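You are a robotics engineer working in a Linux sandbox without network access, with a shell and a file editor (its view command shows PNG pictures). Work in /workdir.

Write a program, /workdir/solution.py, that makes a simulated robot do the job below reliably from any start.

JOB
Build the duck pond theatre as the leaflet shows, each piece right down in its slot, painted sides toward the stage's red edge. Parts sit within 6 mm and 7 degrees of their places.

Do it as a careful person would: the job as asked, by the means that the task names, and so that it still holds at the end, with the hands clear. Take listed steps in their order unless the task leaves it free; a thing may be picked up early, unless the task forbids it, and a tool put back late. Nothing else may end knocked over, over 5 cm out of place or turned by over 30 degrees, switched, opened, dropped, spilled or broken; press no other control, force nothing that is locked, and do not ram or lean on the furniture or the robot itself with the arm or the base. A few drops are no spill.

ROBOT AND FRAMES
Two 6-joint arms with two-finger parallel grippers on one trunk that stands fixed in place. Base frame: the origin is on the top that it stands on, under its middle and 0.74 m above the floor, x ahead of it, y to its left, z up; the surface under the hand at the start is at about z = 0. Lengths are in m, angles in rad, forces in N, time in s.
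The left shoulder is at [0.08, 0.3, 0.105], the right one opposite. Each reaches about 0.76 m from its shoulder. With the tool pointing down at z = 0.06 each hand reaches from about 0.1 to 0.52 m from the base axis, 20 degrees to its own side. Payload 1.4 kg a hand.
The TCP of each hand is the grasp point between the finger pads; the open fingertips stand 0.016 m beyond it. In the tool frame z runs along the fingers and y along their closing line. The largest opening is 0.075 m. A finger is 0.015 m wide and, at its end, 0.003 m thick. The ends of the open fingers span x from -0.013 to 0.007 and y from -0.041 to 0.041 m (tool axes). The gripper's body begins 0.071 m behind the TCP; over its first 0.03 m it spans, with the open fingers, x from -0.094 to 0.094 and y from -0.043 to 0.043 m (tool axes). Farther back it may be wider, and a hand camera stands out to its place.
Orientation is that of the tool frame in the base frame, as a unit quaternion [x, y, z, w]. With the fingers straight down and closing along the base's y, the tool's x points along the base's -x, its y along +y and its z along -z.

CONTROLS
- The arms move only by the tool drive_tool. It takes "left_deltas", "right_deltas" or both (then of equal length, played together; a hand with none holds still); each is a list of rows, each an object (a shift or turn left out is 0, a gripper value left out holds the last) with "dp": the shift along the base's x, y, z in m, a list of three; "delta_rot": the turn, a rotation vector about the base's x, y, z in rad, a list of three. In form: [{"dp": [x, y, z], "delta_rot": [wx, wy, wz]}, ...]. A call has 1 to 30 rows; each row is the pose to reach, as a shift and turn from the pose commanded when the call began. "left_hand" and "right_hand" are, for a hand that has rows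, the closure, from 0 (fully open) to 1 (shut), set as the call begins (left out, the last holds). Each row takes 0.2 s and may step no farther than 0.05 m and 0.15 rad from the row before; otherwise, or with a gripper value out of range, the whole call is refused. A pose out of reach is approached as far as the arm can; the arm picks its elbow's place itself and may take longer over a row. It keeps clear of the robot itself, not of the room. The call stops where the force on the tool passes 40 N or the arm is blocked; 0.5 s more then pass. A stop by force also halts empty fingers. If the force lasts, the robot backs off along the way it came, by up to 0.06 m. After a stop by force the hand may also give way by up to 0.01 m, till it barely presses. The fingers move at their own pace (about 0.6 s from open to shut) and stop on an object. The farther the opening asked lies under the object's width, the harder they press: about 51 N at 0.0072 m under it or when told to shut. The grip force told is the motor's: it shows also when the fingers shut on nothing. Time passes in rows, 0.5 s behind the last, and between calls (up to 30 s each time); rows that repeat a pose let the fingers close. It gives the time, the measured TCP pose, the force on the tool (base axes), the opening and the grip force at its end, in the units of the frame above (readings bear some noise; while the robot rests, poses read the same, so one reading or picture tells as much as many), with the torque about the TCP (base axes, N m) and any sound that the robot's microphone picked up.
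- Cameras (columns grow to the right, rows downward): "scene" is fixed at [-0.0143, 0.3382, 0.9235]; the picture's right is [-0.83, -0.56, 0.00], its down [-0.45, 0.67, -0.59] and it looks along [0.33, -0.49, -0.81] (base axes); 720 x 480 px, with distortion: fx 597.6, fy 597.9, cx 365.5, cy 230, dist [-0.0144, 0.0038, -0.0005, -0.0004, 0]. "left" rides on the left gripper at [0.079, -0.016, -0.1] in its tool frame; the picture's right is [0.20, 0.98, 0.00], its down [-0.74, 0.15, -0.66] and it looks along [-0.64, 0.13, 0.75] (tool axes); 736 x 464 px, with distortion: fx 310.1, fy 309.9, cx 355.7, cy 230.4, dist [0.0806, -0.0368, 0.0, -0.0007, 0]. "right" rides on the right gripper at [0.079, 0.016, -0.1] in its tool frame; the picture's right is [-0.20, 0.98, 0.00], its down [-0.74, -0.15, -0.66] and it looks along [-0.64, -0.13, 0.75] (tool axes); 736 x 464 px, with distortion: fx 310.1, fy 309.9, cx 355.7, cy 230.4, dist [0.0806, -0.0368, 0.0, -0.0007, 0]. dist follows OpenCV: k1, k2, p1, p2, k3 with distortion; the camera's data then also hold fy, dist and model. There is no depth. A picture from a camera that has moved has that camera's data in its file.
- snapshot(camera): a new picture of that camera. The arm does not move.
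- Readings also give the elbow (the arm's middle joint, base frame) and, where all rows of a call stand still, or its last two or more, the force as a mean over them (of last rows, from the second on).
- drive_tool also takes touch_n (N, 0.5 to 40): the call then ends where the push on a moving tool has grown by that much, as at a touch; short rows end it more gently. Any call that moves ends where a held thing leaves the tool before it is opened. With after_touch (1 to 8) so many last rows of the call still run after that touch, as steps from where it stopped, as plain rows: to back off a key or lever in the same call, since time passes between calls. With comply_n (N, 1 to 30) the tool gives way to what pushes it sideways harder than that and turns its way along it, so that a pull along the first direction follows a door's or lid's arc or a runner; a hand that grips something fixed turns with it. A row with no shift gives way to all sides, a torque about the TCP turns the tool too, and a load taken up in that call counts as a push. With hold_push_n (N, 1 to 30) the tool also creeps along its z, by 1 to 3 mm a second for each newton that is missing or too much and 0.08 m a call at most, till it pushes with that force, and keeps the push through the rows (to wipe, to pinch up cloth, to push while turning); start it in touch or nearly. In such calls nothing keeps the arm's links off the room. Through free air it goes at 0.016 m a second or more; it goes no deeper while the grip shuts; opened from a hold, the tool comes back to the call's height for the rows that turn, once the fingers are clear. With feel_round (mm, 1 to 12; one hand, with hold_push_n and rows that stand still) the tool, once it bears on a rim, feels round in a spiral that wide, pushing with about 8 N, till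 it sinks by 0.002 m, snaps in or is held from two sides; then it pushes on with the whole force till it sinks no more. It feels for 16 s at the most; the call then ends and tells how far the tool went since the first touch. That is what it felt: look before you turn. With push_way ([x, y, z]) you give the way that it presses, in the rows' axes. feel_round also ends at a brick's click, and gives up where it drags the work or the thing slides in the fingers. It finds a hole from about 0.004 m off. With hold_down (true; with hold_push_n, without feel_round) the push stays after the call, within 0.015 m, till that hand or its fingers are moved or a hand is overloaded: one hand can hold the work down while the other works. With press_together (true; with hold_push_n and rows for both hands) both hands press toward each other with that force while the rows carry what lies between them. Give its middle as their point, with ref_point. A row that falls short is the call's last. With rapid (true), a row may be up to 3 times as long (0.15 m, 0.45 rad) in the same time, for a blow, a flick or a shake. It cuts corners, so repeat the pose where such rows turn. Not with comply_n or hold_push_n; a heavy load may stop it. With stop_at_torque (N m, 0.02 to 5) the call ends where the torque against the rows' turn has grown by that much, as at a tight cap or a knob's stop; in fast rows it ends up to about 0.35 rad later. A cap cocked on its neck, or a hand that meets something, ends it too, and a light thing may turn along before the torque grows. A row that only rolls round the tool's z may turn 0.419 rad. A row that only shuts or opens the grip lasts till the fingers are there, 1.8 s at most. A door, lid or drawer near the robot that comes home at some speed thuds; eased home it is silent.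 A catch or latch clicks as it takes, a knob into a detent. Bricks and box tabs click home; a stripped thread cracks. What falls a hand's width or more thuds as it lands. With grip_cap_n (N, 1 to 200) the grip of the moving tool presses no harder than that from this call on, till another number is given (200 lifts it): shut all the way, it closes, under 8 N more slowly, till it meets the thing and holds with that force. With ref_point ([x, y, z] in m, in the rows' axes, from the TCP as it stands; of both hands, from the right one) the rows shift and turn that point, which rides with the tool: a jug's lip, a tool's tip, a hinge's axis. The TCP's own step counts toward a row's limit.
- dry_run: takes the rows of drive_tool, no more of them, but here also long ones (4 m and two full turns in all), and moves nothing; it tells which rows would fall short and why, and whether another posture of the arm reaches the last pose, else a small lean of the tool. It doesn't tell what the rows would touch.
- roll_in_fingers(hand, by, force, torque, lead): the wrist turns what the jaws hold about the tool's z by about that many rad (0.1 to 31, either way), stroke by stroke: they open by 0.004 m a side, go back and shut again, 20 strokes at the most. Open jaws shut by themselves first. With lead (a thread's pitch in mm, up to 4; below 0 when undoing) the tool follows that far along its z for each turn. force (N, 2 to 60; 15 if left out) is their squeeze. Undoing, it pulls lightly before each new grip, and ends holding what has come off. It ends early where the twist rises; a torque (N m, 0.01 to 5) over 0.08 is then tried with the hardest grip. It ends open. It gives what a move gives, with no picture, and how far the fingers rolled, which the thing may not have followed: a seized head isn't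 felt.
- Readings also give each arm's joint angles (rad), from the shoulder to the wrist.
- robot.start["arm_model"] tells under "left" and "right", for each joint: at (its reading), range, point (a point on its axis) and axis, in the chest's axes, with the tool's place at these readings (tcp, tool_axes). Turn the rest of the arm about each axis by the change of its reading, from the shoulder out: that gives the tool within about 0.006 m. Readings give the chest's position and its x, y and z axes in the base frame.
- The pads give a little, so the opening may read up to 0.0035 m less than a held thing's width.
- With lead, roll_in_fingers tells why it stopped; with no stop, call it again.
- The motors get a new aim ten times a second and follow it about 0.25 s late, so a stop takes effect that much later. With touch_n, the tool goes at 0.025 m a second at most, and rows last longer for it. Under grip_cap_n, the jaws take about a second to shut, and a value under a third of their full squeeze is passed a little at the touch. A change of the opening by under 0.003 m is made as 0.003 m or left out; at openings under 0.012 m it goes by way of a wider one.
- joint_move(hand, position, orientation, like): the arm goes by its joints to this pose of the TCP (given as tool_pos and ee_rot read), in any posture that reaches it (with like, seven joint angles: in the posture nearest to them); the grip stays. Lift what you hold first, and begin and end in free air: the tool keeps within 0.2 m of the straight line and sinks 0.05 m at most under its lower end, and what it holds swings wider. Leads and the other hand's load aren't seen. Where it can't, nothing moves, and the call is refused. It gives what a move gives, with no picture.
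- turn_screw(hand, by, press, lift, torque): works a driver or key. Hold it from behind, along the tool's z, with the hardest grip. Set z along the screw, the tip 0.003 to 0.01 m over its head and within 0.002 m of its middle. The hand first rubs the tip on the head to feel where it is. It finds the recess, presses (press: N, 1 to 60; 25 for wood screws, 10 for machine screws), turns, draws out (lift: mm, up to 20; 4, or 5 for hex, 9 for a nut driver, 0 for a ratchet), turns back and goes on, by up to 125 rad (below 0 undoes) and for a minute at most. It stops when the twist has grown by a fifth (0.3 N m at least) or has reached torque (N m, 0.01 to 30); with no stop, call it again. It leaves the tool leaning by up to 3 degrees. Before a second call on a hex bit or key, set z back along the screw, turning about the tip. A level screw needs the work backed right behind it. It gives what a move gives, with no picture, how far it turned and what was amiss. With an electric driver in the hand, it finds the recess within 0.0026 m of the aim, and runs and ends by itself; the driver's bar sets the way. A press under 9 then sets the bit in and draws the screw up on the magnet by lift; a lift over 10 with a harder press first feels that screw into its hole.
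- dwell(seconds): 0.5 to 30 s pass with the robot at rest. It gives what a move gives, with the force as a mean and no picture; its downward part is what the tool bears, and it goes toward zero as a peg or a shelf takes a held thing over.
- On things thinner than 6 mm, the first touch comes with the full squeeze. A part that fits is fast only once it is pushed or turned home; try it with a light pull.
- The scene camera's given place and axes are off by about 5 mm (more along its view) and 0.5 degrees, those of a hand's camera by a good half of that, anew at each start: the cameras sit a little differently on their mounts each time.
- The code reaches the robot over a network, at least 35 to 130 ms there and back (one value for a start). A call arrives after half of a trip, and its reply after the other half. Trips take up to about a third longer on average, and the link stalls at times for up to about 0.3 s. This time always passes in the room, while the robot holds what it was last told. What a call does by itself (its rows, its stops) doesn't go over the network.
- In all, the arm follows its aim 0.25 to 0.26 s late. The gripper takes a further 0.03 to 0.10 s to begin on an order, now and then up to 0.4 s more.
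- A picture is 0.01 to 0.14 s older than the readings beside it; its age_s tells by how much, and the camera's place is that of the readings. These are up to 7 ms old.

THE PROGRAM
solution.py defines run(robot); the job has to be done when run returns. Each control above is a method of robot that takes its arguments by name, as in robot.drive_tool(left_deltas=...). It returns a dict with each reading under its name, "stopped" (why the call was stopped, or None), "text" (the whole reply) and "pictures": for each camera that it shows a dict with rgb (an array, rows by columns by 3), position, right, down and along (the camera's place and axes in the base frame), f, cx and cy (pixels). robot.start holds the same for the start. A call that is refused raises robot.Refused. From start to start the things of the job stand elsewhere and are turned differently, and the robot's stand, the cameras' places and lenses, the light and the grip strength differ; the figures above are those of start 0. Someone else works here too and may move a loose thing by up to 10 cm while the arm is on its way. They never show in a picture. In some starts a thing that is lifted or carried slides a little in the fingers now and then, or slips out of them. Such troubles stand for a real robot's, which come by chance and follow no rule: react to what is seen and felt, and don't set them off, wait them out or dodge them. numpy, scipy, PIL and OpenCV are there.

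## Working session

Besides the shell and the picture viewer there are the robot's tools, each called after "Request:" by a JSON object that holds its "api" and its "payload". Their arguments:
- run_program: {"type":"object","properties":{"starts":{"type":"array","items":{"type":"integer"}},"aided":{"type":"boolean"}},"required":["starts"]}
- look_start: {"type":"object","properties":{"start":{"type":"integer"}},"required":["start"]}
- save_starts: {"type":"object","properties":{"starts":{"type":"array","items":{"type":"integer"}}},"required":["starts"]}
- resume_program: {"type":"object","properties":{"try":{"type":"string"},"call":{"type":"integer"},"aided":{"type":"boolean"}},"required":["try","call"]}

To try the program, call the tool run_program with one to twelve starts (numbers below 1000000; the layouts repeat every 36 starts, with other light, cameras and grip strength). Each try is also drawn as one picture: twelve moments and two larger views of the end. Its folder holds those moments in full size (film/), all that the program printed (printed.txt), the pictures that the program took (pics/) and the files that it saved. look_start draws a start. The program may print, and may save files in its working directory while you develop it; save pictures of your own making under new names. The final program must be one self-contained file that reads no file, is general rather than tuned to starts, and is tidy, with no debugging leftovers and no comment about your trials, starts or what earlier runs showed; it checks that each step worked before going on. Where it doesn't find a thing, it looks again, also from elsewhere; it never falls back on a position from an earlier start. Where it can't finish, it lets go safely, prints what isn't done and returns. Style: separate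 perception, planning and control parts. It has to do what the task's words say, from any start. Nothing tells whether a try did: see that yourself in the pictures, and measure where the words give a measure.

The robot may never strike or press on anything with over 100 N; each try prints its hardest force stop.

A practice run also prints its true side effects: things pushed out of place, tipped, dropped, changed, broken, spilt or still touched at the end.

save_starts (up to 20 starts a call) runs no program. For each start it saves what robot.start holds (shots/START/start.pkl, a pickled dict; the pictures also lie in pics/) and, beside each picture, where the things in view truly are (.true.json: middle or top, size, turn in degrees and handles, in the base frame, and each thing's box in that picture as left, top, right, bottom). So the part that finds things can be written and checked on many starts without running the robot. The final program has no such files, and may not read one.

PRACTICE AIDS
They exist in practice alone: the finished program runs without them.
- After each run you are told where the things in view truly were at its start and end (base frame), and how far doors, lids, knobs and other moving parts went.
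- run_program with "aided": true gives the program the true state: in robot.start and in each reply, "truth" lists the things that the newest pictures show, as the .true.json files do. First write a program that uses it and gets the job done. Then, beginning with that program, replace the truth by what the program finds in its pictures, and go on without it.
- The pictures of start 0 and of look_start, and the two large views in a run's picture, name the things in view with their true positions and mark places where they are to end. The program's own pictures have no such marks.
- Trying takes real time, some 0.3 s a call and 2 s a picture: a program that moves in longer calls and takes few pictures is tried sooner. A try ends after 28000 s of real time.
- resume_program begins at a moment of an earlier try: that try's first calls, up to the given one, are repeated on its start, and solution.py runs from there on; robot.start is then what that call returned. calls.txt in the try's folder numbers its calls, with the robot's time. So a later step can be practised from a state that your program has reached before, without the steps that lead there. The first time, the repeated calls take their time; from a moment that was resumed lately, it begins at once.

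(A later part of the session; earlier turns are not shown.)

```bash
cd /workdir; ls; wc -l src/*.py dev/*.py; cat src/p0_head.py src/p1_geometry.py src/p2_kit.py
```

```text
dev
pics
runs
shots
solution.py
src
start0
    15 src/p0_head.py
   255 src/p1_geometry.py
   131 src/p2_kit.py
   118 src/p3_robot.py
   255 src/p4_edges.py
   121 src/p5_belief.py
   157 src/p6_eyes.py
   228 src/p7_plan.py
   120 src/p8_control.py
   131 src/p9_job.py
  1551 dev/_all.py
    92 dev/arm.py
    22 dev/ba.py
    62 dev/coll.py
    22 dev/fake.py
    14 dev/geo.py
    38 dev/kin.py
    30 dev/lag.py
    39 dev/lib.py
    12 dev/mont.py
    44 dev/reach.py
    44 dev/rig.py
    27 dev/room.py
     6 dev/show.py
     7 dev/t1.py
    15 dev/t10.py
    19 dev/t11.py
    29 dev/t2.py
    24 dev/t3.py
    32 dev/t4.py
    46 dev/t5.py
    15 dev/t6.py
    49 dev/t7.py
    21 dev/t8.py
    10 dev/t9.py
    13 dev/tabs.py
    46 dev/views.py
    30 dev/vis.py
  3890 total
"""Builds the duck pond theatre with two arms, guided by the hand cameras.

Parts: geometry, the kit's model, the robot's model, perception, planning, control, the job.
Lengths are in metres unless a table says millimetres; poses are 4 x 4 matrices.
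"""
import itertools

import cv2
import numpy as np
from scipy.linalg import block_diag
from scipy.ndimage import minimum_filter1d
from scipy.spatial.transform import Rotation

MM = 0.001
HANDS = ("left", "right")
# ======================================================================================
# Geometry
# ======================================================================================


def turn(vector):
    return cv2.Rodrigues(np.asarray(vector, float))[0]


def turn_vector(matrix):
    m = matrix
    sines = np.array([m[2, 1] - m[1, 2], m[0, 2] - m[2, 0], m[1, 0] - m[0, 1]]) / 2
    sine, cosine = np.linalg.norm(sines), (m[0, 0] + m[1, 1] + m[2, 2] - 1) / 2
    if cosine < -0.9:
        return Rotation.from_matrix(m[:3, :3]).as_rotvec()
    return sines * (np.arctan2(sine, cosine) / sine if sine > 1e-12 else 1)


def about(axis, angle):
    """Rotations about one of the three axes, for one angle or an array of them."""
    matrix = np.zeros(np.shape(angle) + (3, 3))
    i, j = (axis + 1) % 3, (axis + 2) % 3
    matrix[..., axis, axis] = 1
    matrix[..., i, i] = matrix[..., j, j] = np.cos(angle)
    matrix[..., j, i] = np.sin(angle)
    matrix[..., i, j] = -matrix[..., j, i]
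    return matrix


def pose(position=(0, 0, 0), rotation=np.eye(3)):
    matrix = np.zeros(np.broadcast_shapes(np.shape(position)[:-1], np.shape(rotation)[:-2]) + (4, 4))
    matrix[..., :3, :3], matrix[..., :3, 3], matrix[..., 3, 3] = rotation, position, 1
    return matrix


def inverse(frame):
    back = np.swapaxes(frame[..., :3, :3], -1, -2)
    return pose(-(back @ frame[..., :3, 3:])[..., 0], back)


def carry(frame, points):
    """The points of a frame (or of each of a stack of frames) in outer axes."""
    shift = frame[..., None, :3, 3] if frame.ndim > 2 else frame[:3, 3]
    return np.asarray(points, float) @ np.swapaxes(frame[..., :3, :3], -1, -2) + shift


def nudged(frame, step):
    """The frame shifted by step[:3] and turned about its own origin by step[3:], in outer axes."""
    return pose(frame[:3, 3] + step[:3], turn(step[3:6]) @ frame[:3, :3])


def shifted(frame, shift):
    return pose(frame[..., :3, 3] + shift, frame[..., :3, :3])


def difference(frame, reference):
    """The step that nudges reference into frame."""
    return np.r_[frame[:3, 3] - reference[:3, 3], turn_vector(frame[:3, :3] @ reference[:3, :3].T)]


def swung(covariance, arm):
    """The covariance of a frame's step, given that of a pivot from which it lies at this offset."""
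    lever = np.eye(6)
    lever[:3, 3:] = np.cross(arm, np.eye(3))
    return lever @ covariance @ lever.T


def spread(*deviations):
    return np.diag(np.square(np.hstack(deviations).astype(float)))


def unit(v):
    return v / np.maximum(np.linalg.norm(v, axis=-1, keepdims=True), 1e-12)


def rectangle(u0, u1, v0, v1):
    return [(u0, v0), (u1, v0), (u1, v1), (u0, v1)]


def ellipse(u, v, width, height=None):
    height = height or width
    angles = np.linspace(0, 2 * np.pi, int(10 * np.sqrt(max(width, height))), endpoint=False)
    return np.c_[u + width * np.cos(angles), v + height * np.sin(angles)]


def star(u, v, outer, inner, tips, first):
    angles = np.radians(first) + np.arange(2 * tips) * np.pi / tips
    return np.tile([outer, inner], tips)[:, None] * np.c_[np.cos(angles), np.sin(angles)] + (u, v)


def merged(outlines, within=rectangle(-150, 150, 0, 150)):
    """The outline of several overlapping ones, cut to a rectangle."""
    fine = 16
    low = np.maximum(np.vstack(outlines).min(0), np.min(within, 0))
    high = np.minimum(np.vstack(outlines).max(0), np.max(within, 0))
    image = np.zeros(np.rint((high - low) * fine).astype(int)[::-1] + 1, np.uint8)
    for outline in outlines:
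        cv2.fillPoly(image, [np.rint((np.array(outline) - low) * fine).astype(np.int32)], 1)
    contour = max(cv2.findContours(image, cv2.RETR_EXTERNAL, cv2.CHAIN_APPROX_SIMPLE)[0], key=cv2.contourArea)
    return cv2.approxPolyDP(contour, 0.1 * fine, True)[:, 0] / fine + low


def sampled(lines, spacing):
    """Points along straight lines, the lines' directions, and the normals of the two facets that meet in a line
    which shows only as a silhouette."""
    points, directions, facets = [], [], []
    for a, b, *normals in lines:
        count = max(1, int(np.linalg.norm(b - a) / spacing))
        points.append(a + (b - a) * ((np.arange(count) + 0.5) / count)[:, None])
        directions.append(np.tile(unit(b - a), (count, 1)))
        facets.append(np.tile(normals or np.zeros((2, 3)), (count, 1, 1)))
    return np.vstack(points), np.vstack(directions), np.vstack(facets)


def lit(normals, up):
    """The share of a colour that faces show, in light from above."""
    return (0.68 + 0.32 * (normals @ up))[:, None]


class Wedge:
    """A solid of one colour between two level rectangles, each given as z, x from and to, y from and to (mm)."""

    def __init__(self, first, second, colour):
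        self.corners = np.array([[(x, y, z) for x, y in rectangle(*box)] for z, *box in (first, second)]) * MM
        a, b = self.corners
        normals = unit(np.r_[np.cross(np.roll(a, -1, 0) - a, b - a), [(0, 0, 1), (0, 0, 1)]])
        anchors = np.r_[a, a[:1], b[:1]]
        self.normals = normals * np.sign((normals * (anchors - self.corners.mean((0, 1)))).sum(1))[:, None]
        self.levels = (self.normals * anchors).sum(1)
        self.colour = np.array(colour, float)

    def distance(self, points):
        return (points @ self.normals.T - self.levels).max(-1)

    def cast(self, origin, rays, shrink, up):
        slopes = rays @ self.normals.T
        steps = (self.levels - shrink - self.normals @ origin) / np.where(np.abs(slopes) < 1e-9, 1e-9, slopes)
        entries = np.where(slopes <= -1e-9, steps, 0)
        hit = np.flatnonzero(entries.max(1) < np.where(slopes > -1e-9, steps, np.inf).min(1))
        return hit, entries[hit].max(1), self.colour * lit(self.normals[entries[hit].argmax(1)], up)

    def edges(self, spacing):
        a, b = self.corners
        return sampled([*zip(a, np.roll(a, 1, 0)), *zip(b, np.roll(b, 1, 0)), *zip(a, b)], spacing)


class Prism:
    """An outline (mm) drawn out along one axis, with paint on one of its two faces.

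    Upright prisms have their outline in y and z and their paint toward -x; flat ones have it in x and y
    and their paint on top. A decal is an outline with a colour.
    """
    CELL = 0.25 * MM
    BORDER = 40

    def __init__(self, outline, depth, paint, side, back=None, decals=(), flat=False):
        self.outline = np.array(outline, float) * MM
        if cv2.contourArea(np.float32(outline), True) < 0:
            self.outline = self.outline[::-1]
        ways = unit(np.roll(self.outline, -1, 0) - self.outline)
        self.normals = np.c_[ways[:, 1], -ways[:, 0], np.zeros(len(ways))]
        self.axes = [0, 1, 2] if flat else [1, 2, 0]
        self.low = np.r_[self.outline.min(0), depth[0] * MM]
        self.high = np.r_[self.outline.max(0), depth[1] * MM]
        self.flat = flat
        self.is_box = len(outline) == 4
        self.decals = [np.array(shape, float) * MM for shape, _ in decals]
        self.colours = np.array([side, side if back is None else back, paint] + [c for _, c in decals], float)
        self.cell = max(self.CELL, (self.high - self.low)[:2].max() / 1100)
        self.corner = self.low[:2] - self.BORDER * self.cell
        size = np.ceil((self.high[:2] - self.corner) / self.cell).astype(int) + self.BORDER
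        inside = self._filled(np.zeros(size[::-1], np.uint8), self.outline, 1)
        self.field = self.cell * (cv2.distanceTransform(1 - inside, cv2.DIST_L2, 5)
                                  - cv2.distanceTransform(inside, cv2.DIST_L2, 5) + inside)
        self.painting = np.full(size[::-1], 2, np.uint8)
        for index, shape in enumerate(self.decals):
            self._filled(self.painting, shape, 3 + index)

    def _filled(self, image, shape, value):
        return cv2.fillPoly(image, [np.round((shape - self.corner) / self.cell * 16).astype(np.int32)], value, shift=4)

    def _cells(self, points):
        cells = np.rint((points[..., :2] - self.corner) / self.cell).astype(int)
        return np.clip(cells[..., 1], 0, self.field.shape[0] - 1), np.clip(cells[..., 0], 0, self.field.shape[1] - 1)

    def _outer(self, local):
        points = np.empty_like(local)
        points[..., self.axes] = local
        return points

    def distance(self, points):
        local = points[..., self.axes]
        beyond = np.maximum(self.low - local, local - self.high)
        across = np.hypot(np.maximum(beyond[..., 0], 0), np.maximum(beyond[..., 1], 0))
        across = np.where(across > 0, across, beyond[..., :2].max(-1))
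        if not self.is_box:
            across = np.maximum(across, self.field[self._cells(local)])
        along = beyond[..., 2]
        return np.hypot(np.maximum(across, 0), np.maximum(along, 0)) + np.minimum(np.maximum(across, along), 0)

    def cast(self, origin, rays, shrink, up):
        """Which rays hit, how far out, and the colour there."""
        origin, rays = origin[self.axes], rays[:, self.axes]
        rays = np.where(np.abs(rays) < 1e-9, 1e-9, rays)
        first, second = (self.low + shrink - origin) / rays, (self.high - shrink - origin) / rays
        entries = np.minimum(first, second)
        hit = np.flatnonzero(np.maximum(entries.max(1), 0) < np.maximum(first, second).min(1))
        if len(hit) == 0:
            return hit, np.zeros(0), np.zeros((0, 3))
        rays, enter, leave = rays[hit], entries[hit, 2], np.maximum(first, second)[hit, 2]
        face = (enter > 0) & (self.field[self._cells(origin + enter[:, None] * rays)] <= -shrink)
        face &= entries[hit].argmax(1) == 2
        corners = self.outline - shrink * unit(self.normals + np.roll(self.normals, 1, 0))[:, :2] - origin[:2]
        sides = rays[:, :2] @ (corners[:, ::-1] * (1, -1)).T
        slopes = rays @ self.normals.T
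        steps = (corners * self.normals[:, :2]).sum(1) / np.minimum(slopes, -1e-9)
        crossing = (sides * np.roll(sides, -1, 1) <= 0) & (slopes < 0) & (steps > 0)
        steps = np.where(crossing & (steps >= enter[:, None] - 1e-4) & (steps <= leave[:, None]), steps, np.inf)
        near = np.where(face, enter, steps.min(1))
        kept = np.isfinite(near)
        face, rays, near, facet = face[kept], rays[kept], near[kept], steps[kept].argmin(1)
        painted = face & ((rays[:, 2] < 0) == self.flat)
        colours = self.colours[np.where(painted, self.painting[self._cells(origin + near[:, None] * rays)], face.astype(int))]
        return hit[kept], near, colours * np.where(face[:, None] | self.flat, 1, lit(self.normals[facet], up[self.axes]))

    def edges(self, spacing):
        """Points on the edges and the decals' borders."""
        front = self.high[2] if self.flat else self.low[2]
        loops = [(self.outline, self.low[2]), (self.outline, self.high[2])] + [(d, front) for d in self.decals]
        lines = [(np.r_[a, w], np.r_[b, w]) for loop, w in loops for a, b in zip(loop, np.roll(loop, -1, 0))]
        across = [(np.r_[corner, self.low[2]], np.r_[corner, self.high[2]]) + ((a, b) if a @ b > 0.8 else ())
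                  for corner, a, b in zip(self.outline, self.normals, np.roll(self.normals, 1, 0))]
        parts = zip(sampled(lines, spacing), sampled(across, spacing if self.flat else spacing / 2))
        return [self._outer(np.vstack(part)) for part in parts]


class Shape:
    """A rigid thing made of prisms and wedges."""
    SPACING = 1.5 * MM

    def __init__(self, solids):
        self.solids = solids
        self.points, self.directions, self.facets = map(np.vstack, zip(*(solid.edges(self.SPACING) for solid in solids)))
        self.rank = (np.arange(len(self.points)) * 0.6180339887) % 1
        self.low, self.high = self.points.min(0), self.points.max(0)

    def distance(self, points):
        return np.min([solid.distance(points) for solid in self.solids], axis=0)


class Body:
    """A shape at a pose in the board's frame."""

    def __init__(self, shape, frame):
        self.shape, self.pose = shape, frame
# ======================================================================================
# The kit. All in mm. The board's frame: origin on the table under the stage's middle, x toward the back.
# A piece's frame: origin where its shoulder meets the middle of its tab, painted face toward -x.
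# ======================================================================================

TABLE, WALL, DARK = (225, 195, 135), (225, 215, 195), (70, 70, 66)
MAT, WOOD, WOOD_SIDE = (85, 128, 115), (232, 208, 150), (135, 118, 80)
WHITE, HOLE, CARD_EDGE, CARD_BACK = (235, 235, 225), (70, 62, 48), (205, 205, 195), (120, 118, 105)
GRASS, POND, BANK, RED, YELLOW = (170, 225, 110), (155, 215, 250), (220, 160, 100), (175, 50, 45), (215, 170, 30)
BROWN, ORANGE = (110, 72, 42), (228, 112, 38)
MAT_TOP, RACK_TOP, STAGE_TOP, TAB_DEPTH = 9, 24, 29, 13
SLOT_WIDTH = 4.4


def tab(length):
    half = length / 2
    return [Wedge((-TAB_DEPTH, -2, 2, -half, half), (0, -2, 2, -half, half), CARD_EDGE)]


def card(outline, paint, decals, tab_length):
    return Shape([Prism(outline, (-2, 2), paint, CARD_EDGE, CARD_BACK, decals)] + tab(tab_length))


def sky_shape():
    outline = [(105, 0), (105, 140), (-43, 140), (-43, 132), (-62, 132), (-62, 140), (-105, 140), (-105, 0)]
    cloud = merged([ellipse(0, 20, 22, 7.5), ellipse(6, 26, 10, 8), ellipse(-8, 25, 8.5, 6)]) - (0, 20)
    return card(outline, (150, 205, 235), [(cloud + (57, 112), WHITE), (cloud + (1, 96), WHITE)], 100)


def hill_shape():
    light, dark, frame = ellipse(49.5, 0, 89.5, 76), ellipse(-50, 0, 94, 58), rectangle(-103, 103, 0, 90)
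    dots = [(ellipse(y, z, 2), WHITE) for y, z in ((48, 62), (30, 58), (12, 50), (2, 38), (-14, 42), (-32, 47))]
    return card(merged([light, dark], frame), (120, 185, 80), [(merged([dark], frame), (85, 155, 65))] + dots, 76)


def tree_shape(crown_colour, dot_colour):
    trunk = [(17, 0), (7, 12), (6, 62), (-6, 62), (-7, 12), (-17, 0)]
    crown = [ellipse(14.5, 70, 17.2), ellipse(-14.5, 70, 17.2), ellipse(0, 88, 21.8)]
    dots = [(ellipse(y, z, 2.7), dot_colour) for y, z in ((9, 98), (-8, 96), (6, 84), (18, 70), (-2, 68), (-17, 73))]
    return card(merged([trunk] + crown), BROWN, [(merged(crown), crown_colour)] + dots, 28)


def wave_shape(crests, height, paint, tab_length):
    top = np.c_[11.0 * np.arange(-crests + 1, crests), height - 5 * (np.arange(2 * crests - 1) % 2)]
    foam = np.r_[top - (0, 4.8), top[::-1] - (0, 7.0)]
    return card(np.r_[top, [(top[-1, 0], 0), (top[0, 0], 0)]], paint, [(foam, (190, 210, 215))], tab_length)


def duck_shape(scale, tab_length):
    head, beak = ellipse(14.5, 42, 14.2), ellipse(30, 40.5, 9.3, 4)
    outline = merged([ellipse(0, 15, 27.7, 18), head, beak, [(-18, 27), (-33.5, 37), (-27.5, 13), (-18, 13)]])
    decals = [(merged([beak], rectangle(28.5, 45, 0, 60)), ORANGE), (ellipse(-4.5, 16, 14.7, 8.2), (180, 125, 20)),
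              (ellipse(17.5, 45.3, 5), WHITE), (ellipse(18.5, 45, 2.6), DARK)]
    return card(outline * scale, YELLOW, [(shape * scale, colour) for shape, colour in decals], tab_length)


def reed_shape():
    heads = [ellipse(10, 35, 4.1, 9), ellipse(-10, 35, 4.1, 9), ellipse(0, 49, 4.1, 9)]
    stalks = [[(13, 0), (15, 26), (-15, 26), (-13, 0)], rectangle(-3.2, 3.2, 20, 44), rectangle(8, 12, 20, 30),
              rectangle(-12, -8, 20, 30)]
    return card(merged(stalks + heads), (62, 130, 58), [(head, BROWN) for head in heads], 13)


def sun_shape():
    """Its origin is where its hook rests on an edge."""
    outline = star(0, 0, 20.4, 15.8, 12, 15)
    return Shape([Prism(outline, (-5.5, 5.5), ORANGE, CARD_EDGE, CARD_BACK, [(ellipse(0, 0, 14.5), (240, 200, 25))])])


def pillar_shape():
    bands = [(rectangle(-18, 18, 0, 5), YELLOW), (rectangle(-18, 18, 44, 50), YELLOW)]
    top_tab = Wedge((128, -2, 2, -11, 11), (138, -2, 2, -11, 11), CARD_EDGE)
    return Shape([Prism(rectangle(-18, 18, 0, 128), (-5, 5), RED, CARD_EDGE, CARD_BACK, bands), top_tab] + tab(22))


def arch_shape():
    """Its origin is the middle of its underside."""
    y = np.linspace(-128, 128, 25)
    outline = np.r_[np.c_[y, 39.3 - 13 * (y / 128) ** 2], [(128, 0), (-128, 0)]]
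    stars = [(star(y, 18.7, r, 0.42 * r, 5, 90), YELLOW) for y, r in ((0, 11), (45, 8.7), (-45, 8.7), (90, 6.4), (-90, 6.4))]
    return Shape([Prism(outline, (-6.5, 6.5), RED, CARD_EDGE, CARD_BACK, [(rectangle(-128, 128, 0, 4), YELLOW)] + stars)])


# In the leaflet's order: name, shape, place in the racks (x, y), slot in the stage (x, y, length).
def kit_list():
    duckling, reed, pillar = duck_shape(0.583, 18), reed_shape(), pillar_shape()
    return [
        ("sky", sky_shape(), (182, 267), (82, 0, 101)),
        ("sun", sun_shape(), None, None),
        ("hill", hill_shape(), (182, -267), (54, 0, 77)),
        ("apple tree", tree_shape((50, 125, 58), (190, 55, 45)), (112, 322), (26, 66, 29)),
        ("cherry tree", tree_shape((215, 150, 175), WHITE), (112, 212), (26, -66, 29)),
        ("long wave", wave_shape(9, 30, (45, 88, 145), 58), (112, -267), (-2, 0, 59)),
        ("mother duck", duck_shape(1, 30), (42, 318), (-30, 42, 31)),
        ("first duckling", duckling, (42, 204), (-30, -16, 19)),
        ("second duckling", duckling, (42, -206), (-30, -60, 19)),
        ("right reed", reed, (42, -275), (-58, -76, 14)),
        ("left reed", reed, (42, -340), (-58, 76, 14)),
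        ("short wave", wave_shape(6, 17, (48, 130, 130), 44), (-23, 267), (-58, 0, 45)),
        ("left pillar", pillar, (-23, -222), (-84, 108, 23)),
        ("right pillar", pillar, (-23, -312), (-84, -108, 23)),
        ("arch", arch_shape(), None, None),
    ]


def board_shape(slots):
    decals = [(rectangle(12, 98, -130, 130), GRASS), (rectangle(-98, -70, -130, 130), BANK)]
    decals += [(rectangle(x - SLOT_WIDTH / 2, x + SLOT_WIDTH / 2, y - size / 2, y + size / 2), HOLE) for x, y, size in slots]
    blocks = [rectangle(x - 11, x + 11, y - 95, y + 95) for x in (182, 112, 42, -23) for y in (267, -267)]
    blocks.append(rectangle(-96, -66, 237, 297))
    return Shape([Prism(rectangle(-98.5, 98, -130, 130), (MAT_TOP, STAGE_TOP), POND, (110, 95, 65), decals=decals, flat=True),
                  Prism(rectangle(-113, 207, -380, 380), (0, MAT_TOP), MAT, (170, 145, 100), flat=True)]
                 + [Prism(block, (MAT_TOP, RACK_TOP), WOOD, WOOD_SIDE, flat=True) for block in blocks])


LOOSE_PLACES = {"sun": ((-81, 267, 59), (82, -52.5, 161)), "arch": ((162, 0, 9), (-84, 0, 157))}


def room_shape():
    """What the arms keep away from besides the kit: the table, the walls, the shelves and the leaflet's reach."""
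    blocks = [((-900, 900, -1200, 1200), (-100, 0)), ((440, 700, -1200, 1200), (0, 1000)),
              ((-900, 700, -900, -635), (0, 1000)), ((130, 700, 580, 1500), (0, 1000))]
    leaflet = Wedge((0, 242, 500, -330, 310), (290, 360, 500, -330, 310), WALL)
    return Shape([Wedge((low, *box), (high, *box), WALL) for box, (low, high) in blocks] + [leaflet])


def trunk_shape():
    """The robot's mast, its head and its shoulders, in its base frame."""
    blocks = [((-65, 65, -65, 65), (0, 800)), ((-50, 250, -70, 70), (580, 780))]
    blocks += [((5, 115, y - 55, y + 55), (0, 150)) for y in (300, -300)]
    return Shape([Wedge((low, *box), (high, *box), DARK) for box, (low, high) in blocks])
```

```bash
cd /workdir; cat src/p3_robot.py src/p4_edges.py
```

```text
# ======================================================================================
# The robot: kinematics and shape
# ======================================================================================

WIDEST_GAP = 0.075
# Sections of a finger in the tool's frame (mm): z, x from and to, inner and outer face beyond half the gap.
FINGER = np.array([(16, -4.4, 6.1, 0, 3), (4, -15.6, 6.1, 0, 5), (-5.7, -23.7, 6.1, 0.3, 6.5),
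                   (-49.6, -65.5, 6.6, 3.6, 22.9), (-66, -86, 7, 4, 24)])
FINGER_SHAPES = {side: Shape([Wedge(*np.multiply(pair, (1, 1, 1, side, side)), DARK) for pair in zip(FINGER, FINGER[1:4])])
                 for side in (1, -1)}


def finger_balls():
    """Balls (x, y, z, radius in mm) that fill a finger."""
    balls = []
    for z in (14.5, 10, 4, -3, -11, -21, -33, -46, -58):
        back, front, inner, outer = (np.interp(-z, -FINGER[:, 0], FINGER[:, k]) for k in range(1, 5))
        radius = (outer - inner) / 2
        for x in np.linspace(back + 0.7 * radius, front - 0.7 * radius, int((front - back) / max(1.7 * radius, 5)) + 1):
            balls.append((x, inner + radius, z, radius))
    return np.array(balls)


PAD = np.array([(x, 0, z) for z, back in ((14.5, -5), (10, -9), (5, -14), (0, -17)) for x in np.linspace(back, 5, 4)]) * MM
PINCH = PAD.mean(0)


class Chain:
    """One arm as built. Joint angles come as arrays of six, or stacks of them."""
    LOW = np.array([-2.583, -1.536, 0.035, -1.536, 0.035, -2.059])
    HIGH = np.array([3.019, 2.059, 3.054, 1.536, 3.107, 2.059])
    SHOULDER, UPPER, FORE, WRIST = 0.02, 0.264, np.array([0.245, 0, 0.06]), 0.074
    TOOL = np.array([0.044, 0, 0.1662])
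    FLANGE = about(1, np.pi / 2)
    MASSES = np.array([0.9, 0.9, 0.45, 0.4, 0.7])

    def __init__(self, hand):
        self.side = 1 if hand == "right" else -1
        self.foot = np.array([0.06, -0.3 * self.side, 0.105])
        lens = np.array([79, 16.5 * self.side, -100])
        across, along = unit(np.array([[-0.203 * self.side, 0.979, 0], [-0.643, -0.133 * self.side, 0.754]]))
        self.mount = pose(lens * MM, Rotation.from_matrix(np.c_[across, np.cross(along, across), along]).as_matrix())
        camera = lens + (8, 2 * self.side, -9)
        rigid = [(x, y, -76, 6) for x in np.linspace(-89, 2, 8) for y in (-38, 38)]
        rigid += [(x, y, -76, 6) for x in (-89, 2) for y in (-24, -8, 8, 24)]
        rigid += [(x, y, -85, 14) for x in np.linspace(-80, -7, 4) for y in np.linspace(-29, 29, 4)]
        rigid += [(-44, 0, z, 34) for z in (-115, -140, -165)] + [(-85, 0, -108, 20), (*camera, 20)]
        rigid += [(*spot, 8) for spot in np.linspace(camera, (-20, 0, -135), 8)[1:-1]]
        finger = finger_balls()
        self.hand = np.vstack([finger, finger * (1, -1, 1, 1), rigid]) * MM
        self.sliding = np.r_[np.ones(len(finger)), -np.ones(len(finger)), np.zeros(len(rigid))]
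        self.radii = np.r_[self.hand[:, 3], [0.04] * 2, [0.042] * 7, [0.042] * 6]

    def frames(self, q):
        """The tool's pose, a point on each joint's axis, and the axes."""
        q = np.moveaxis(np.asarray(q, float), -1, 0)
        turret = about(2, self.side * q[0])
        upper, fore = turret @ about(1, q[1]), turret @ about(1, q[1] + q[2] - np.pi / 2)
        wrist = fore @ about(1, q[3])
        head = wrist @ about(2, self.side * (np.pi / 2 - q[4]))
        tool = head @ about(0, self.side * q[5]) @ self.FLANGE
        links = [0 * turret[..., 0], self.SHOULDER * turret[..., 0], self.UPPER * upper[..., 2], fore @ self.FORE,
                 self.WRIST * wrist[..., 0], 0 * turret[..., 0]]
        points = self.foot + np.cumsum(np.stack(links, -2), -2)
        axes = [self.side * turret[..., 2]] + [turret[..., 1]] * 3 + [-self.side * wrist[..., 2], self.side * head[..., 0]]
        return pose(points[..., 5, :] + tool @ self.TOOL, tool), points, np.stack(axes, -2)

    def tool(self, q):
        return self.frames(q)[0]

    def solve(self, tool):
        """The joint angles for a pose of the tool; not a number where the arm is too short."""
        wrist = tool[..., :3, 3] - tool[..., :3, :3] @ self.TOOL - self.foot
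        yaw = np.arctan2(wrist[..., 1], wrist[..., 0])
        head = about(2, -yaw) @ tool[..., :3, :3] @ self.FLANGE.T
        swing = np.arcsin(np.clip(head[..., 1, 0], -1, 1))
        pitch = np.arctan2(-head[..., 0, 0], -head[..., 2, 0]) + np.pi / 2
        rest = about(2, -swing) @ about(1, -pitch) @ head
        out = np.hypot(wrist[..., 0], wrist[..., 1]) - self.SHOULDER - self.WRIST * np.cos(pitch)
        up = wrist[..., 2] + self.WRIST * np.sin(pitch)
        fore = np.linalg.norm(self.FORE)
        cosine = (out ** 2 + up ** 2 - self.UPPER ** 2 - fore ** 2) / (2 * self.UPPER * fore)
        bend = np.arccos(np.where(np.abs(cosine) < 1, cosine, np.nan))
        shoulder = np.arctan2(out, up) - np.arctan2(fore * np.sin(bend), self.UPPER + fore * np.cos(bend))
        elbow = bend + np.arctan2(self.FORE[2], self.FORE[0])
        return np.stack([self.side * yaw, shoulder, elbow, pitch - shoulder - elbow + np.pi / 2, np.pi / 2 - self.side * swing,
                         self.side * np.arctan2(rest[..., 2, 1], rest[..., 1, 1])], -1)

    def margin(self, q):
        """How far the joints are from their limits, and the elbow from being straight."""
        least = np.minimum(np.minimum(q - self.LOW, self.HIGH - q).min(-1), 0.35 * (q[..., 2] - 0.3))
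        return np.nan_to_num(least, nan=-1)

    def load(self, q):
        """The torques of the arm's weight about its joints."""
        tool, points, axes = self.frames(q)
        centres = np.concatenate([(points[..., 1:5, :] + points[..., 2:, :]) / 2, carry(tool, [(-0.04, 0, -0.11)])], -2)
        carried = np.triu(np.ones((6, 6)))[:, 1:] * self.MASSES * 9.81
        moments = carried @ centres - carried.sum(1)[:, None] * points
        return moments[..., 0] * axes[..., 1] - moments[..., 1] * axes[..., 0]

    def hand_balls(self, gap):
        return self.hand[:, :3] + np.outer(self.sliding, (0, gap / 2, 0))

    def balls(self, q, gap):
        """The centres of balls that fill the hand, the wrist (2), the forearm (7) and the upper arm (6)."""
        tool, points, axes = self.frames(q)
        shoulder, elbow, wrist, head = (points[..., k:k + 1, :] for k in range(1, 5))
        return np.concatenate([carry(tool, self.hand_balls(gap)), head, head - 0.045 * self.side * axes[..., 4:5, :],
                               wrist + (elbow - wrist) * np.linspace(0, 1, 7)[:, None],
                               elbow + (shoulder - elbow) * np.linspace(0, 1, 7)[1:, None]], -2)


CHAINS = {hand: Chain(hand) for hand in HANDS}


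def finger_bodies(tool, gap):
    return [Body(FINGER_SHAPES[side], tool @ pose((0, side * gap / 2, 0))) for side in (1, -1)]
# ======================================================================================
# Perception: fitting the model's edges to pictures
# ======================================================================================


class View:
    """A picture, its lens, the pose of its camera in the board's frame, and how far off the robot covers each pixel."""

    def __init__(self, picture):
        self.image = np.asarray(picture["rgb"], np.float32)
        self.size = np.array(self.image.shape[1::-1])
        self.focal = np.array([picture["f"], picture.get("fy", picture["f"])])
        self.centre = np.array([picture["cx"], picture["cy"]])
        self.lens = np.array(picture.get("dist", np.zeros(5)), float)
        axes = Rotation.from_matrix(np.c_[picture["right"], picture["down"], picture["along"]]).as_matrix()
        self.told = pose(picture["position"], axes)
        self.pose = self.told.copy()
        self.cover = np.full(self.image.shape[:2], np.inf, np.float32)
        self._slopes = {}

    def pixels(self, local):
        x, y = (local[..., :2] / np.maximum(local[..., 2:], 1e-3)).T
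        k1, k2, p1, p2, k3 = self.lens
        r = np.minimum(x * x + y * y, 2.4)
        gain = 1 + r * (k1 + r * (k2 + r * k3))
        bent = np.stack([x * gain + 2 * p1 * x * y + p2 * (r + 2 * x * x),
                         y * gain + 2 * p2 * x * y + p1 * (r + 2 * y * y)]).T
        return bent * self.focal + self.centre

    def project(self, points):
        return self.pixels(carry(inverse(self.pose), points))

    def pixel_rates(self, points):
        """How the points' pixels change as they move, n x 2 x 3."""
        here = self.project(points)
        return np.stack([(self.project(points + step) - here) / 1e-5 for step in np.eye(3) * 1e-5], axis=2)

    def rays(self, pixels):
        matrix = np.array([[self.focal[0], 0, self.centre[0]], [0, self.focal[1], self.centre[1]], [0, 0, 1]])
        flat = cv2.undistortPoints(np.asarray(pixels, float).reshape(-1, 1, 2), matrix, self.lens)[:, 0]
        return unit(np.c_[flat, np.ones(len(flat))]) @ self.pose[:3, :3].T

    def shows(self, points, border=4):
        local = carry(inverse(self.pose), points)
        pixels = self.pixels(local)
        shown = (local[:, 2] > 0.02) & (pixels > border).all(1) & (pixels < self.size - 1 - border).all(1)
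        cells = pixels[shown].astype(int)
        shown[shown] = local[shown, 2] < self.cover[cells[:, 1], cells[:, 0]]
        return shown

    def cover_with(self, centres, radii):
        local = carry(inverse(self.pose), centres)
        for index in np.argsort(-local[:, 2]):
            spot, radius = local[index], radii[index]
            way = unit(spot)
            sideways = unit(np.cross(way, (0.1, 1, 0)))
            rim = spot + 1.1 * radius * ellipse(0, 0, 1) @ np.array([sideways, np.cross(way, sideways)])
            if rim[:, 2].max() > 0.01 and way[2] > 0.15:
                rim[:, 2] = np.maximum(rim[:, 2], 0.01)
                outline = cv2.convexHull(self.pixels(rim).astype(np.int32))
                cv2.fillConvexPoly(self.cover, outline, float(spot[2] - radius))

    def colours(self, pixels):
        grid = np.asarray(pixels, np.float32).reshape(len(pixels), -1, 2)
        found = cv2.remap(self.image, grid[..., 0], grid[..., 1], cv2.INTER_LINEAR, borderMode=cv2.BORDER_REPLICATE)
        return found.reshape(*np.shape(pixels)[:-1], 3)

    def slopes(self, blur):
        """Colour gradients along columns and rows, scaled so that a step's peak is its height."""
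        if blur not in self._slopes:
            soft = cv2.GaussianBlur(self.image, (0, 0), blur)
            self._slopes[blur] = np.concatenate(np.gradient(soft, axis=(1, 0)), axis=2) * 2.5 * blur
        return self._slopes[blur]


def trace(origin, rays, bodies, shrink=0.0):
    """The distance to the first body along each ray, and the colour expected there."""
    reach = np.full(len(rays), np.inf)
    colours = np.where(rays[:, 2:] < -0.3, TABLE, WALL).astype(float)
    for body in bodies:
        start, ways = carry(inverse(body.pose), origin), rays @ body.pose[:3, :3]
        middle, radius = (body.shape.low + body.shape.high) / 2, np.linalg.norm(body.shape.high - body.shape.low) / 2
        offset = middle - start
        near = np.flatnonzero(offset @ offset - np.maximum(ways @ offset, 0) ** 2 < (radius + MM) ** 2)
        for solid in body.shape.solids if len(near) else ():
            hit, distance, colour = solid.cast(start, ways[near], shrink, body.pose[2, :3])
            nearer = distance < reach[near[hit]]
            hit = near[hit[nearer]]
            reach[hit], colours[hit] = distance[nearer], colour[nearer]
    return reach, colours


class Edges:
    """The edge points of a body that a view should show, with the colour step expected across each."""
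    LEAST_STEP = 22

    def __init__(self, view, body, scene, pitch=4.0):
        self.view, self.body = view, body
        shape, eye = body.shape, view.pose[:3, 3]
        points = carry(body.pose, shape.points)
        facing = np.einsum("nfc,nc->nf", shape.facets, shape.points - carry(inverse(body.pose), eye))
        chosen = np.flatnonzero(view.shows(points) & (facing[:, 0] * facing[:, 1] <= 0))
        along = view.project(points[chosen] + shape.directions[chosen] @ body.pose[:3, :3].T * shape.SPACING)
        along -= view.project(points[chosen])
        dense = shape.rank[chosen] < np.linalg.norm(along, axis=1) / pitch
        chosen, along = chosen[dense], unit(along[dense])
        lengths = np.linalg.norm(points[chosen] - eye, axis=1)
        clear = trace(eye, unit(points[chosen] - eye), scene, 0.3 * MM)[0] > lengths - 0.5 * MM
        chosen, along = chosen[clear], along[clear]
        normals, steps = np.c_[-along[:, 1], along[:, 0]], np.zeros((len(chosen), 3))
        if len(chosen):
            pixels = view.project(points[chosen])
            sides = trace(eye, view.rays(np.r_[pixels + 1.3 * normals, pixels - 1.3 * normals]), scene)[1]
            steps = sides[:len(chosen)] - sides[len(chosen):]
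        strong = np.linalg.norm(steps, axis=1) > self.LEAST_STEP
        self.index, self.normals = chosen[strong], normals[strong]
        self.heights, self.tints = np.linalg.norm(steps[strong], axis=1), unit(steps[strong])
        self.found = self.strengths = self.misses = None

    def __len__(self):
        return len(self.index)

    def points(self):
        return carry(self.body.pose, self.body.shape.points[self.index])

    def search(self, span, most=4):
        """Finds the likeliest real edges along each point's normal, within span pixels."""
        offsets = np.arange(-span - 1, span + 1.01, 0.5)
        pixels = self.view.project(self.points())
        line = pixels[:, None] + offsets[:, None] * self.normals[:, None]
        along = np.c_[self.normals[:, 1], -self.normals[:, 0]][:, None]
        profile = sum(self.view.colours(line + side * along) for side in (-1, 0, 1)) / 3
        steps = profile[:, 3:] + profile[:, 2:-1] - profile[:, 1:-2] - profile[:, :-3]
        matching = np.einsum("nkc,nc->nk", steps, self.tints)
        sizes = np.linalg.norm(steps, axis=2)
        response = np.where(matching > 0.45 * sizes, np.sqrt(np.abs(matching) * sizes), 0)
        before, here, after = response[:, :-2], response[:, 1:-1], response[:, 2:]
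        peak = (here >= before) & (here > after) & (before > 0) & (after > 0)
        strength = np.where(peak, np.clip((here - 8) / (0.35 * self.heights[:, None] + 10), 0, 1), 0)
        places = offsets[2:-3] + 0.25 + 0.25 * (before - after) / np.minimum(before - 2 * here + after, -1e-6)
        best = np.argsort(-strength + 0.01 * np.abs(offsets[2:-3]), axis=1)[:, :most]
        self.strengths = np.take_along_axis(strength, best, 1)
        places = np.where(self.strengths > 0, np.take_along_axis(places, best, 1), 0)
        self.found = places + (pixels * self.normals).sum(1)[:, None]

    def weigh(self, width):
        """Each point's distance to its best edge at this width of doubt, and its weight."""
        gaps = self.found - (self.view.project(self.points()) * self.normals).sum(1)[:, None]
        weights = self.strengths / (1 + (gaps / width) ** 2) ** 2
        best = weights.argmax(1)[:, None]
        gaps, strengths = np.take_along_axis(gaps, best, 1)[:, 0], np.take_along_axis(self.strengths, best, 1)[:, 0]
        self.misses = np.where(strengths > 0.25, np.abs(gaps), np.inf)
        return gaps, weights.max(1)


class Fit:
    """Moves the loose cameras and bodies, within their joint covariance, till the model's edges meet the pictures'."""
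    NOISE = 0.9

    def __init__(self, views, targets, scene, loose, covariance):
        self.views, self.targets, self.scene, self.loose = views, targets, scene, loose
        self.start = [thing.pose.copy() for thing in loose]
        values, vectors = np.linalg.eigh(covariance)
        kept = values > 1e-14
        self.root = vectors[:, kept] * np.sqrt(values[kept])
        self.state = np.zeros(kept.sum())
        self.information = np.eye(kept.sum())
        self.sets = []

    def _place(self, state):
        self.state = state
        for thing, start, step in zip(self.loose, self.start, (self.root @ state).reshape(-1, 6)):
            thing.pose = nudged(start, step)

    def _sample(self, pitch):
        sets = (Edges(view, body, self.scene, pitch) for view in self.views for body in self.targets)
        self.sets = [edges for edges in sets if len(edges)]

    def _rates(self, edges):
        points = edges.points()
        rates = edges.view.pixel_rates(points)
        full = np.zeros((len(points), 2, len(self.root)))
        for place, thing in enumerate(self.loose):
            sign = 1 if thing is edges.body else -1 if thing is edges.view else 0
            if sign:
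                arms = (points - thing.pose[:3, 3])[:, None]
                full[:, :, 6 * place:6 * place + 6] = sign * np.concatenate([rates, np.cross(arms, rates)], axis=2)
        return full @ self.root

    def hunt(self, rng, draws=500):
        """A random search that narrows down on the best overlap of the edges, from blurred to sharp."""
        width = np.eye(len(self.state)) * 1.3
        for _ in range(9):
            self._sample(9.0)
            if not self.sets:
                return
            rates = [self._rates(edges) for edges in self.sets]
            across = np.vstack([np.einsum("nc,ncp->np", e.normals, r) for e, r in zip(self.sets, rates)])
            doubt = np.percentile(np.linalg.norm(across @ width, axis=1), 75)
            if doubt < 1.6:
                return
            blur = min((1.5, 2.5, 4.0, 7.0), key=lambda b: abs(b - 0.35 * doubt))
            for _ in range(2):
                centre = np.zeros(len(self.state)) if _ == 0 else centre
                steps = centre + rng.standard_normal((draws, len(self.state))) @ width.T
                steps[0] = centre
                scores = self._overlap(rates, steps, blur, rng) - 0.002 * np.square(self.state + steps).sum(1)
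                best = steps[np.argsort(-scores)[:draws // 25]]
                weights = np.linspace(1, 0.1, len(best)) ** 3
                centre = weights @ best / weights.sum()
                width = np.linalg.cholesky(0.7 * np.cov(best.T).reshape(width.shape) + 0.3 * width @ width.T * 0.6)
            self._place(self.state + centre)

    def _overlap(self, rates, steps, blur, rng):
        total, count = np.zeros(len(steps)), 0
        share = min(1.0, 350 / sum(len(edges) for edges in self.sets))
        for edges, rate in zip(self.sets, rates):
            some = rng.random(len(edges)) < share
            view = edges.view
            pixels = view.project(edges.points()[some]) + np.einsum("ncp,sp->snc", rate[some], steps)
            cells = np.clip(np.rint(pixels).astype(int), 0, view.size - 1)
            pattern = (edges.normals[some, :, None] * edges.tints[some, None]).reshape(-1, 6)
            slopes = view.slopes(blur)[cells[..., 1], cells[..., 0]]
            match = np.einsum("snk,nk->sn", slopes, pattern)
            match = np.maximum(match, 0) ** 2 / (np.linalg.norm(slopes, axis=2) + 1e-3)
            total += np.tanh(match / (0.4 * edges.heights[some] + 10)).sum(1)
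            count += some.sum()
        return total / max(count, 1)

    def refine(self, stages=((7, (4.0, 2.5, 1.6)), (3, (1.2, 0.8, 0.8)))):
        for span, widths in stages:
            self._sample(4.0)
            for edges in self.sets:
                edges.search(span)
            across = [np.einsum("nc,ncp->np", edges.normals, self._rates(edges)) for edges in self.sets]
            for width in np.repeat(widths, 2):
                self.information, pull = np.eye(len(self.state)), -self.state
                for edges, rates in zip(self.sets, across):
                    gaps, weights = edges.weigh(width)
                    weighted = rates.T * weights / max(self.NOISE, width) ** 2
                    self.information = self.information + weighted @ rates
                    pull = pull + weighted @ gaps
                self._place(self.state + np.linalg.solve(self.information, pull))
        for edges in self.sets:
            edges.weigh(1.0)
        return self

    def covariance(self):
        return self.root @ np.linalg.solve(self.information, self.root.T)

    def support(self, body=None, view=None):
        """How many edge points were expected, and the share that lie on a real edge."""
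        misses = [e.misses for e in self.sets if body in (None, e.body) and view in (None, e.view)]
        misses = np.concatenate(misses) if misses else np.zeros(0)
        return len(misses), float((misses < 1.0).sum() / max(len(misses), 1))
```

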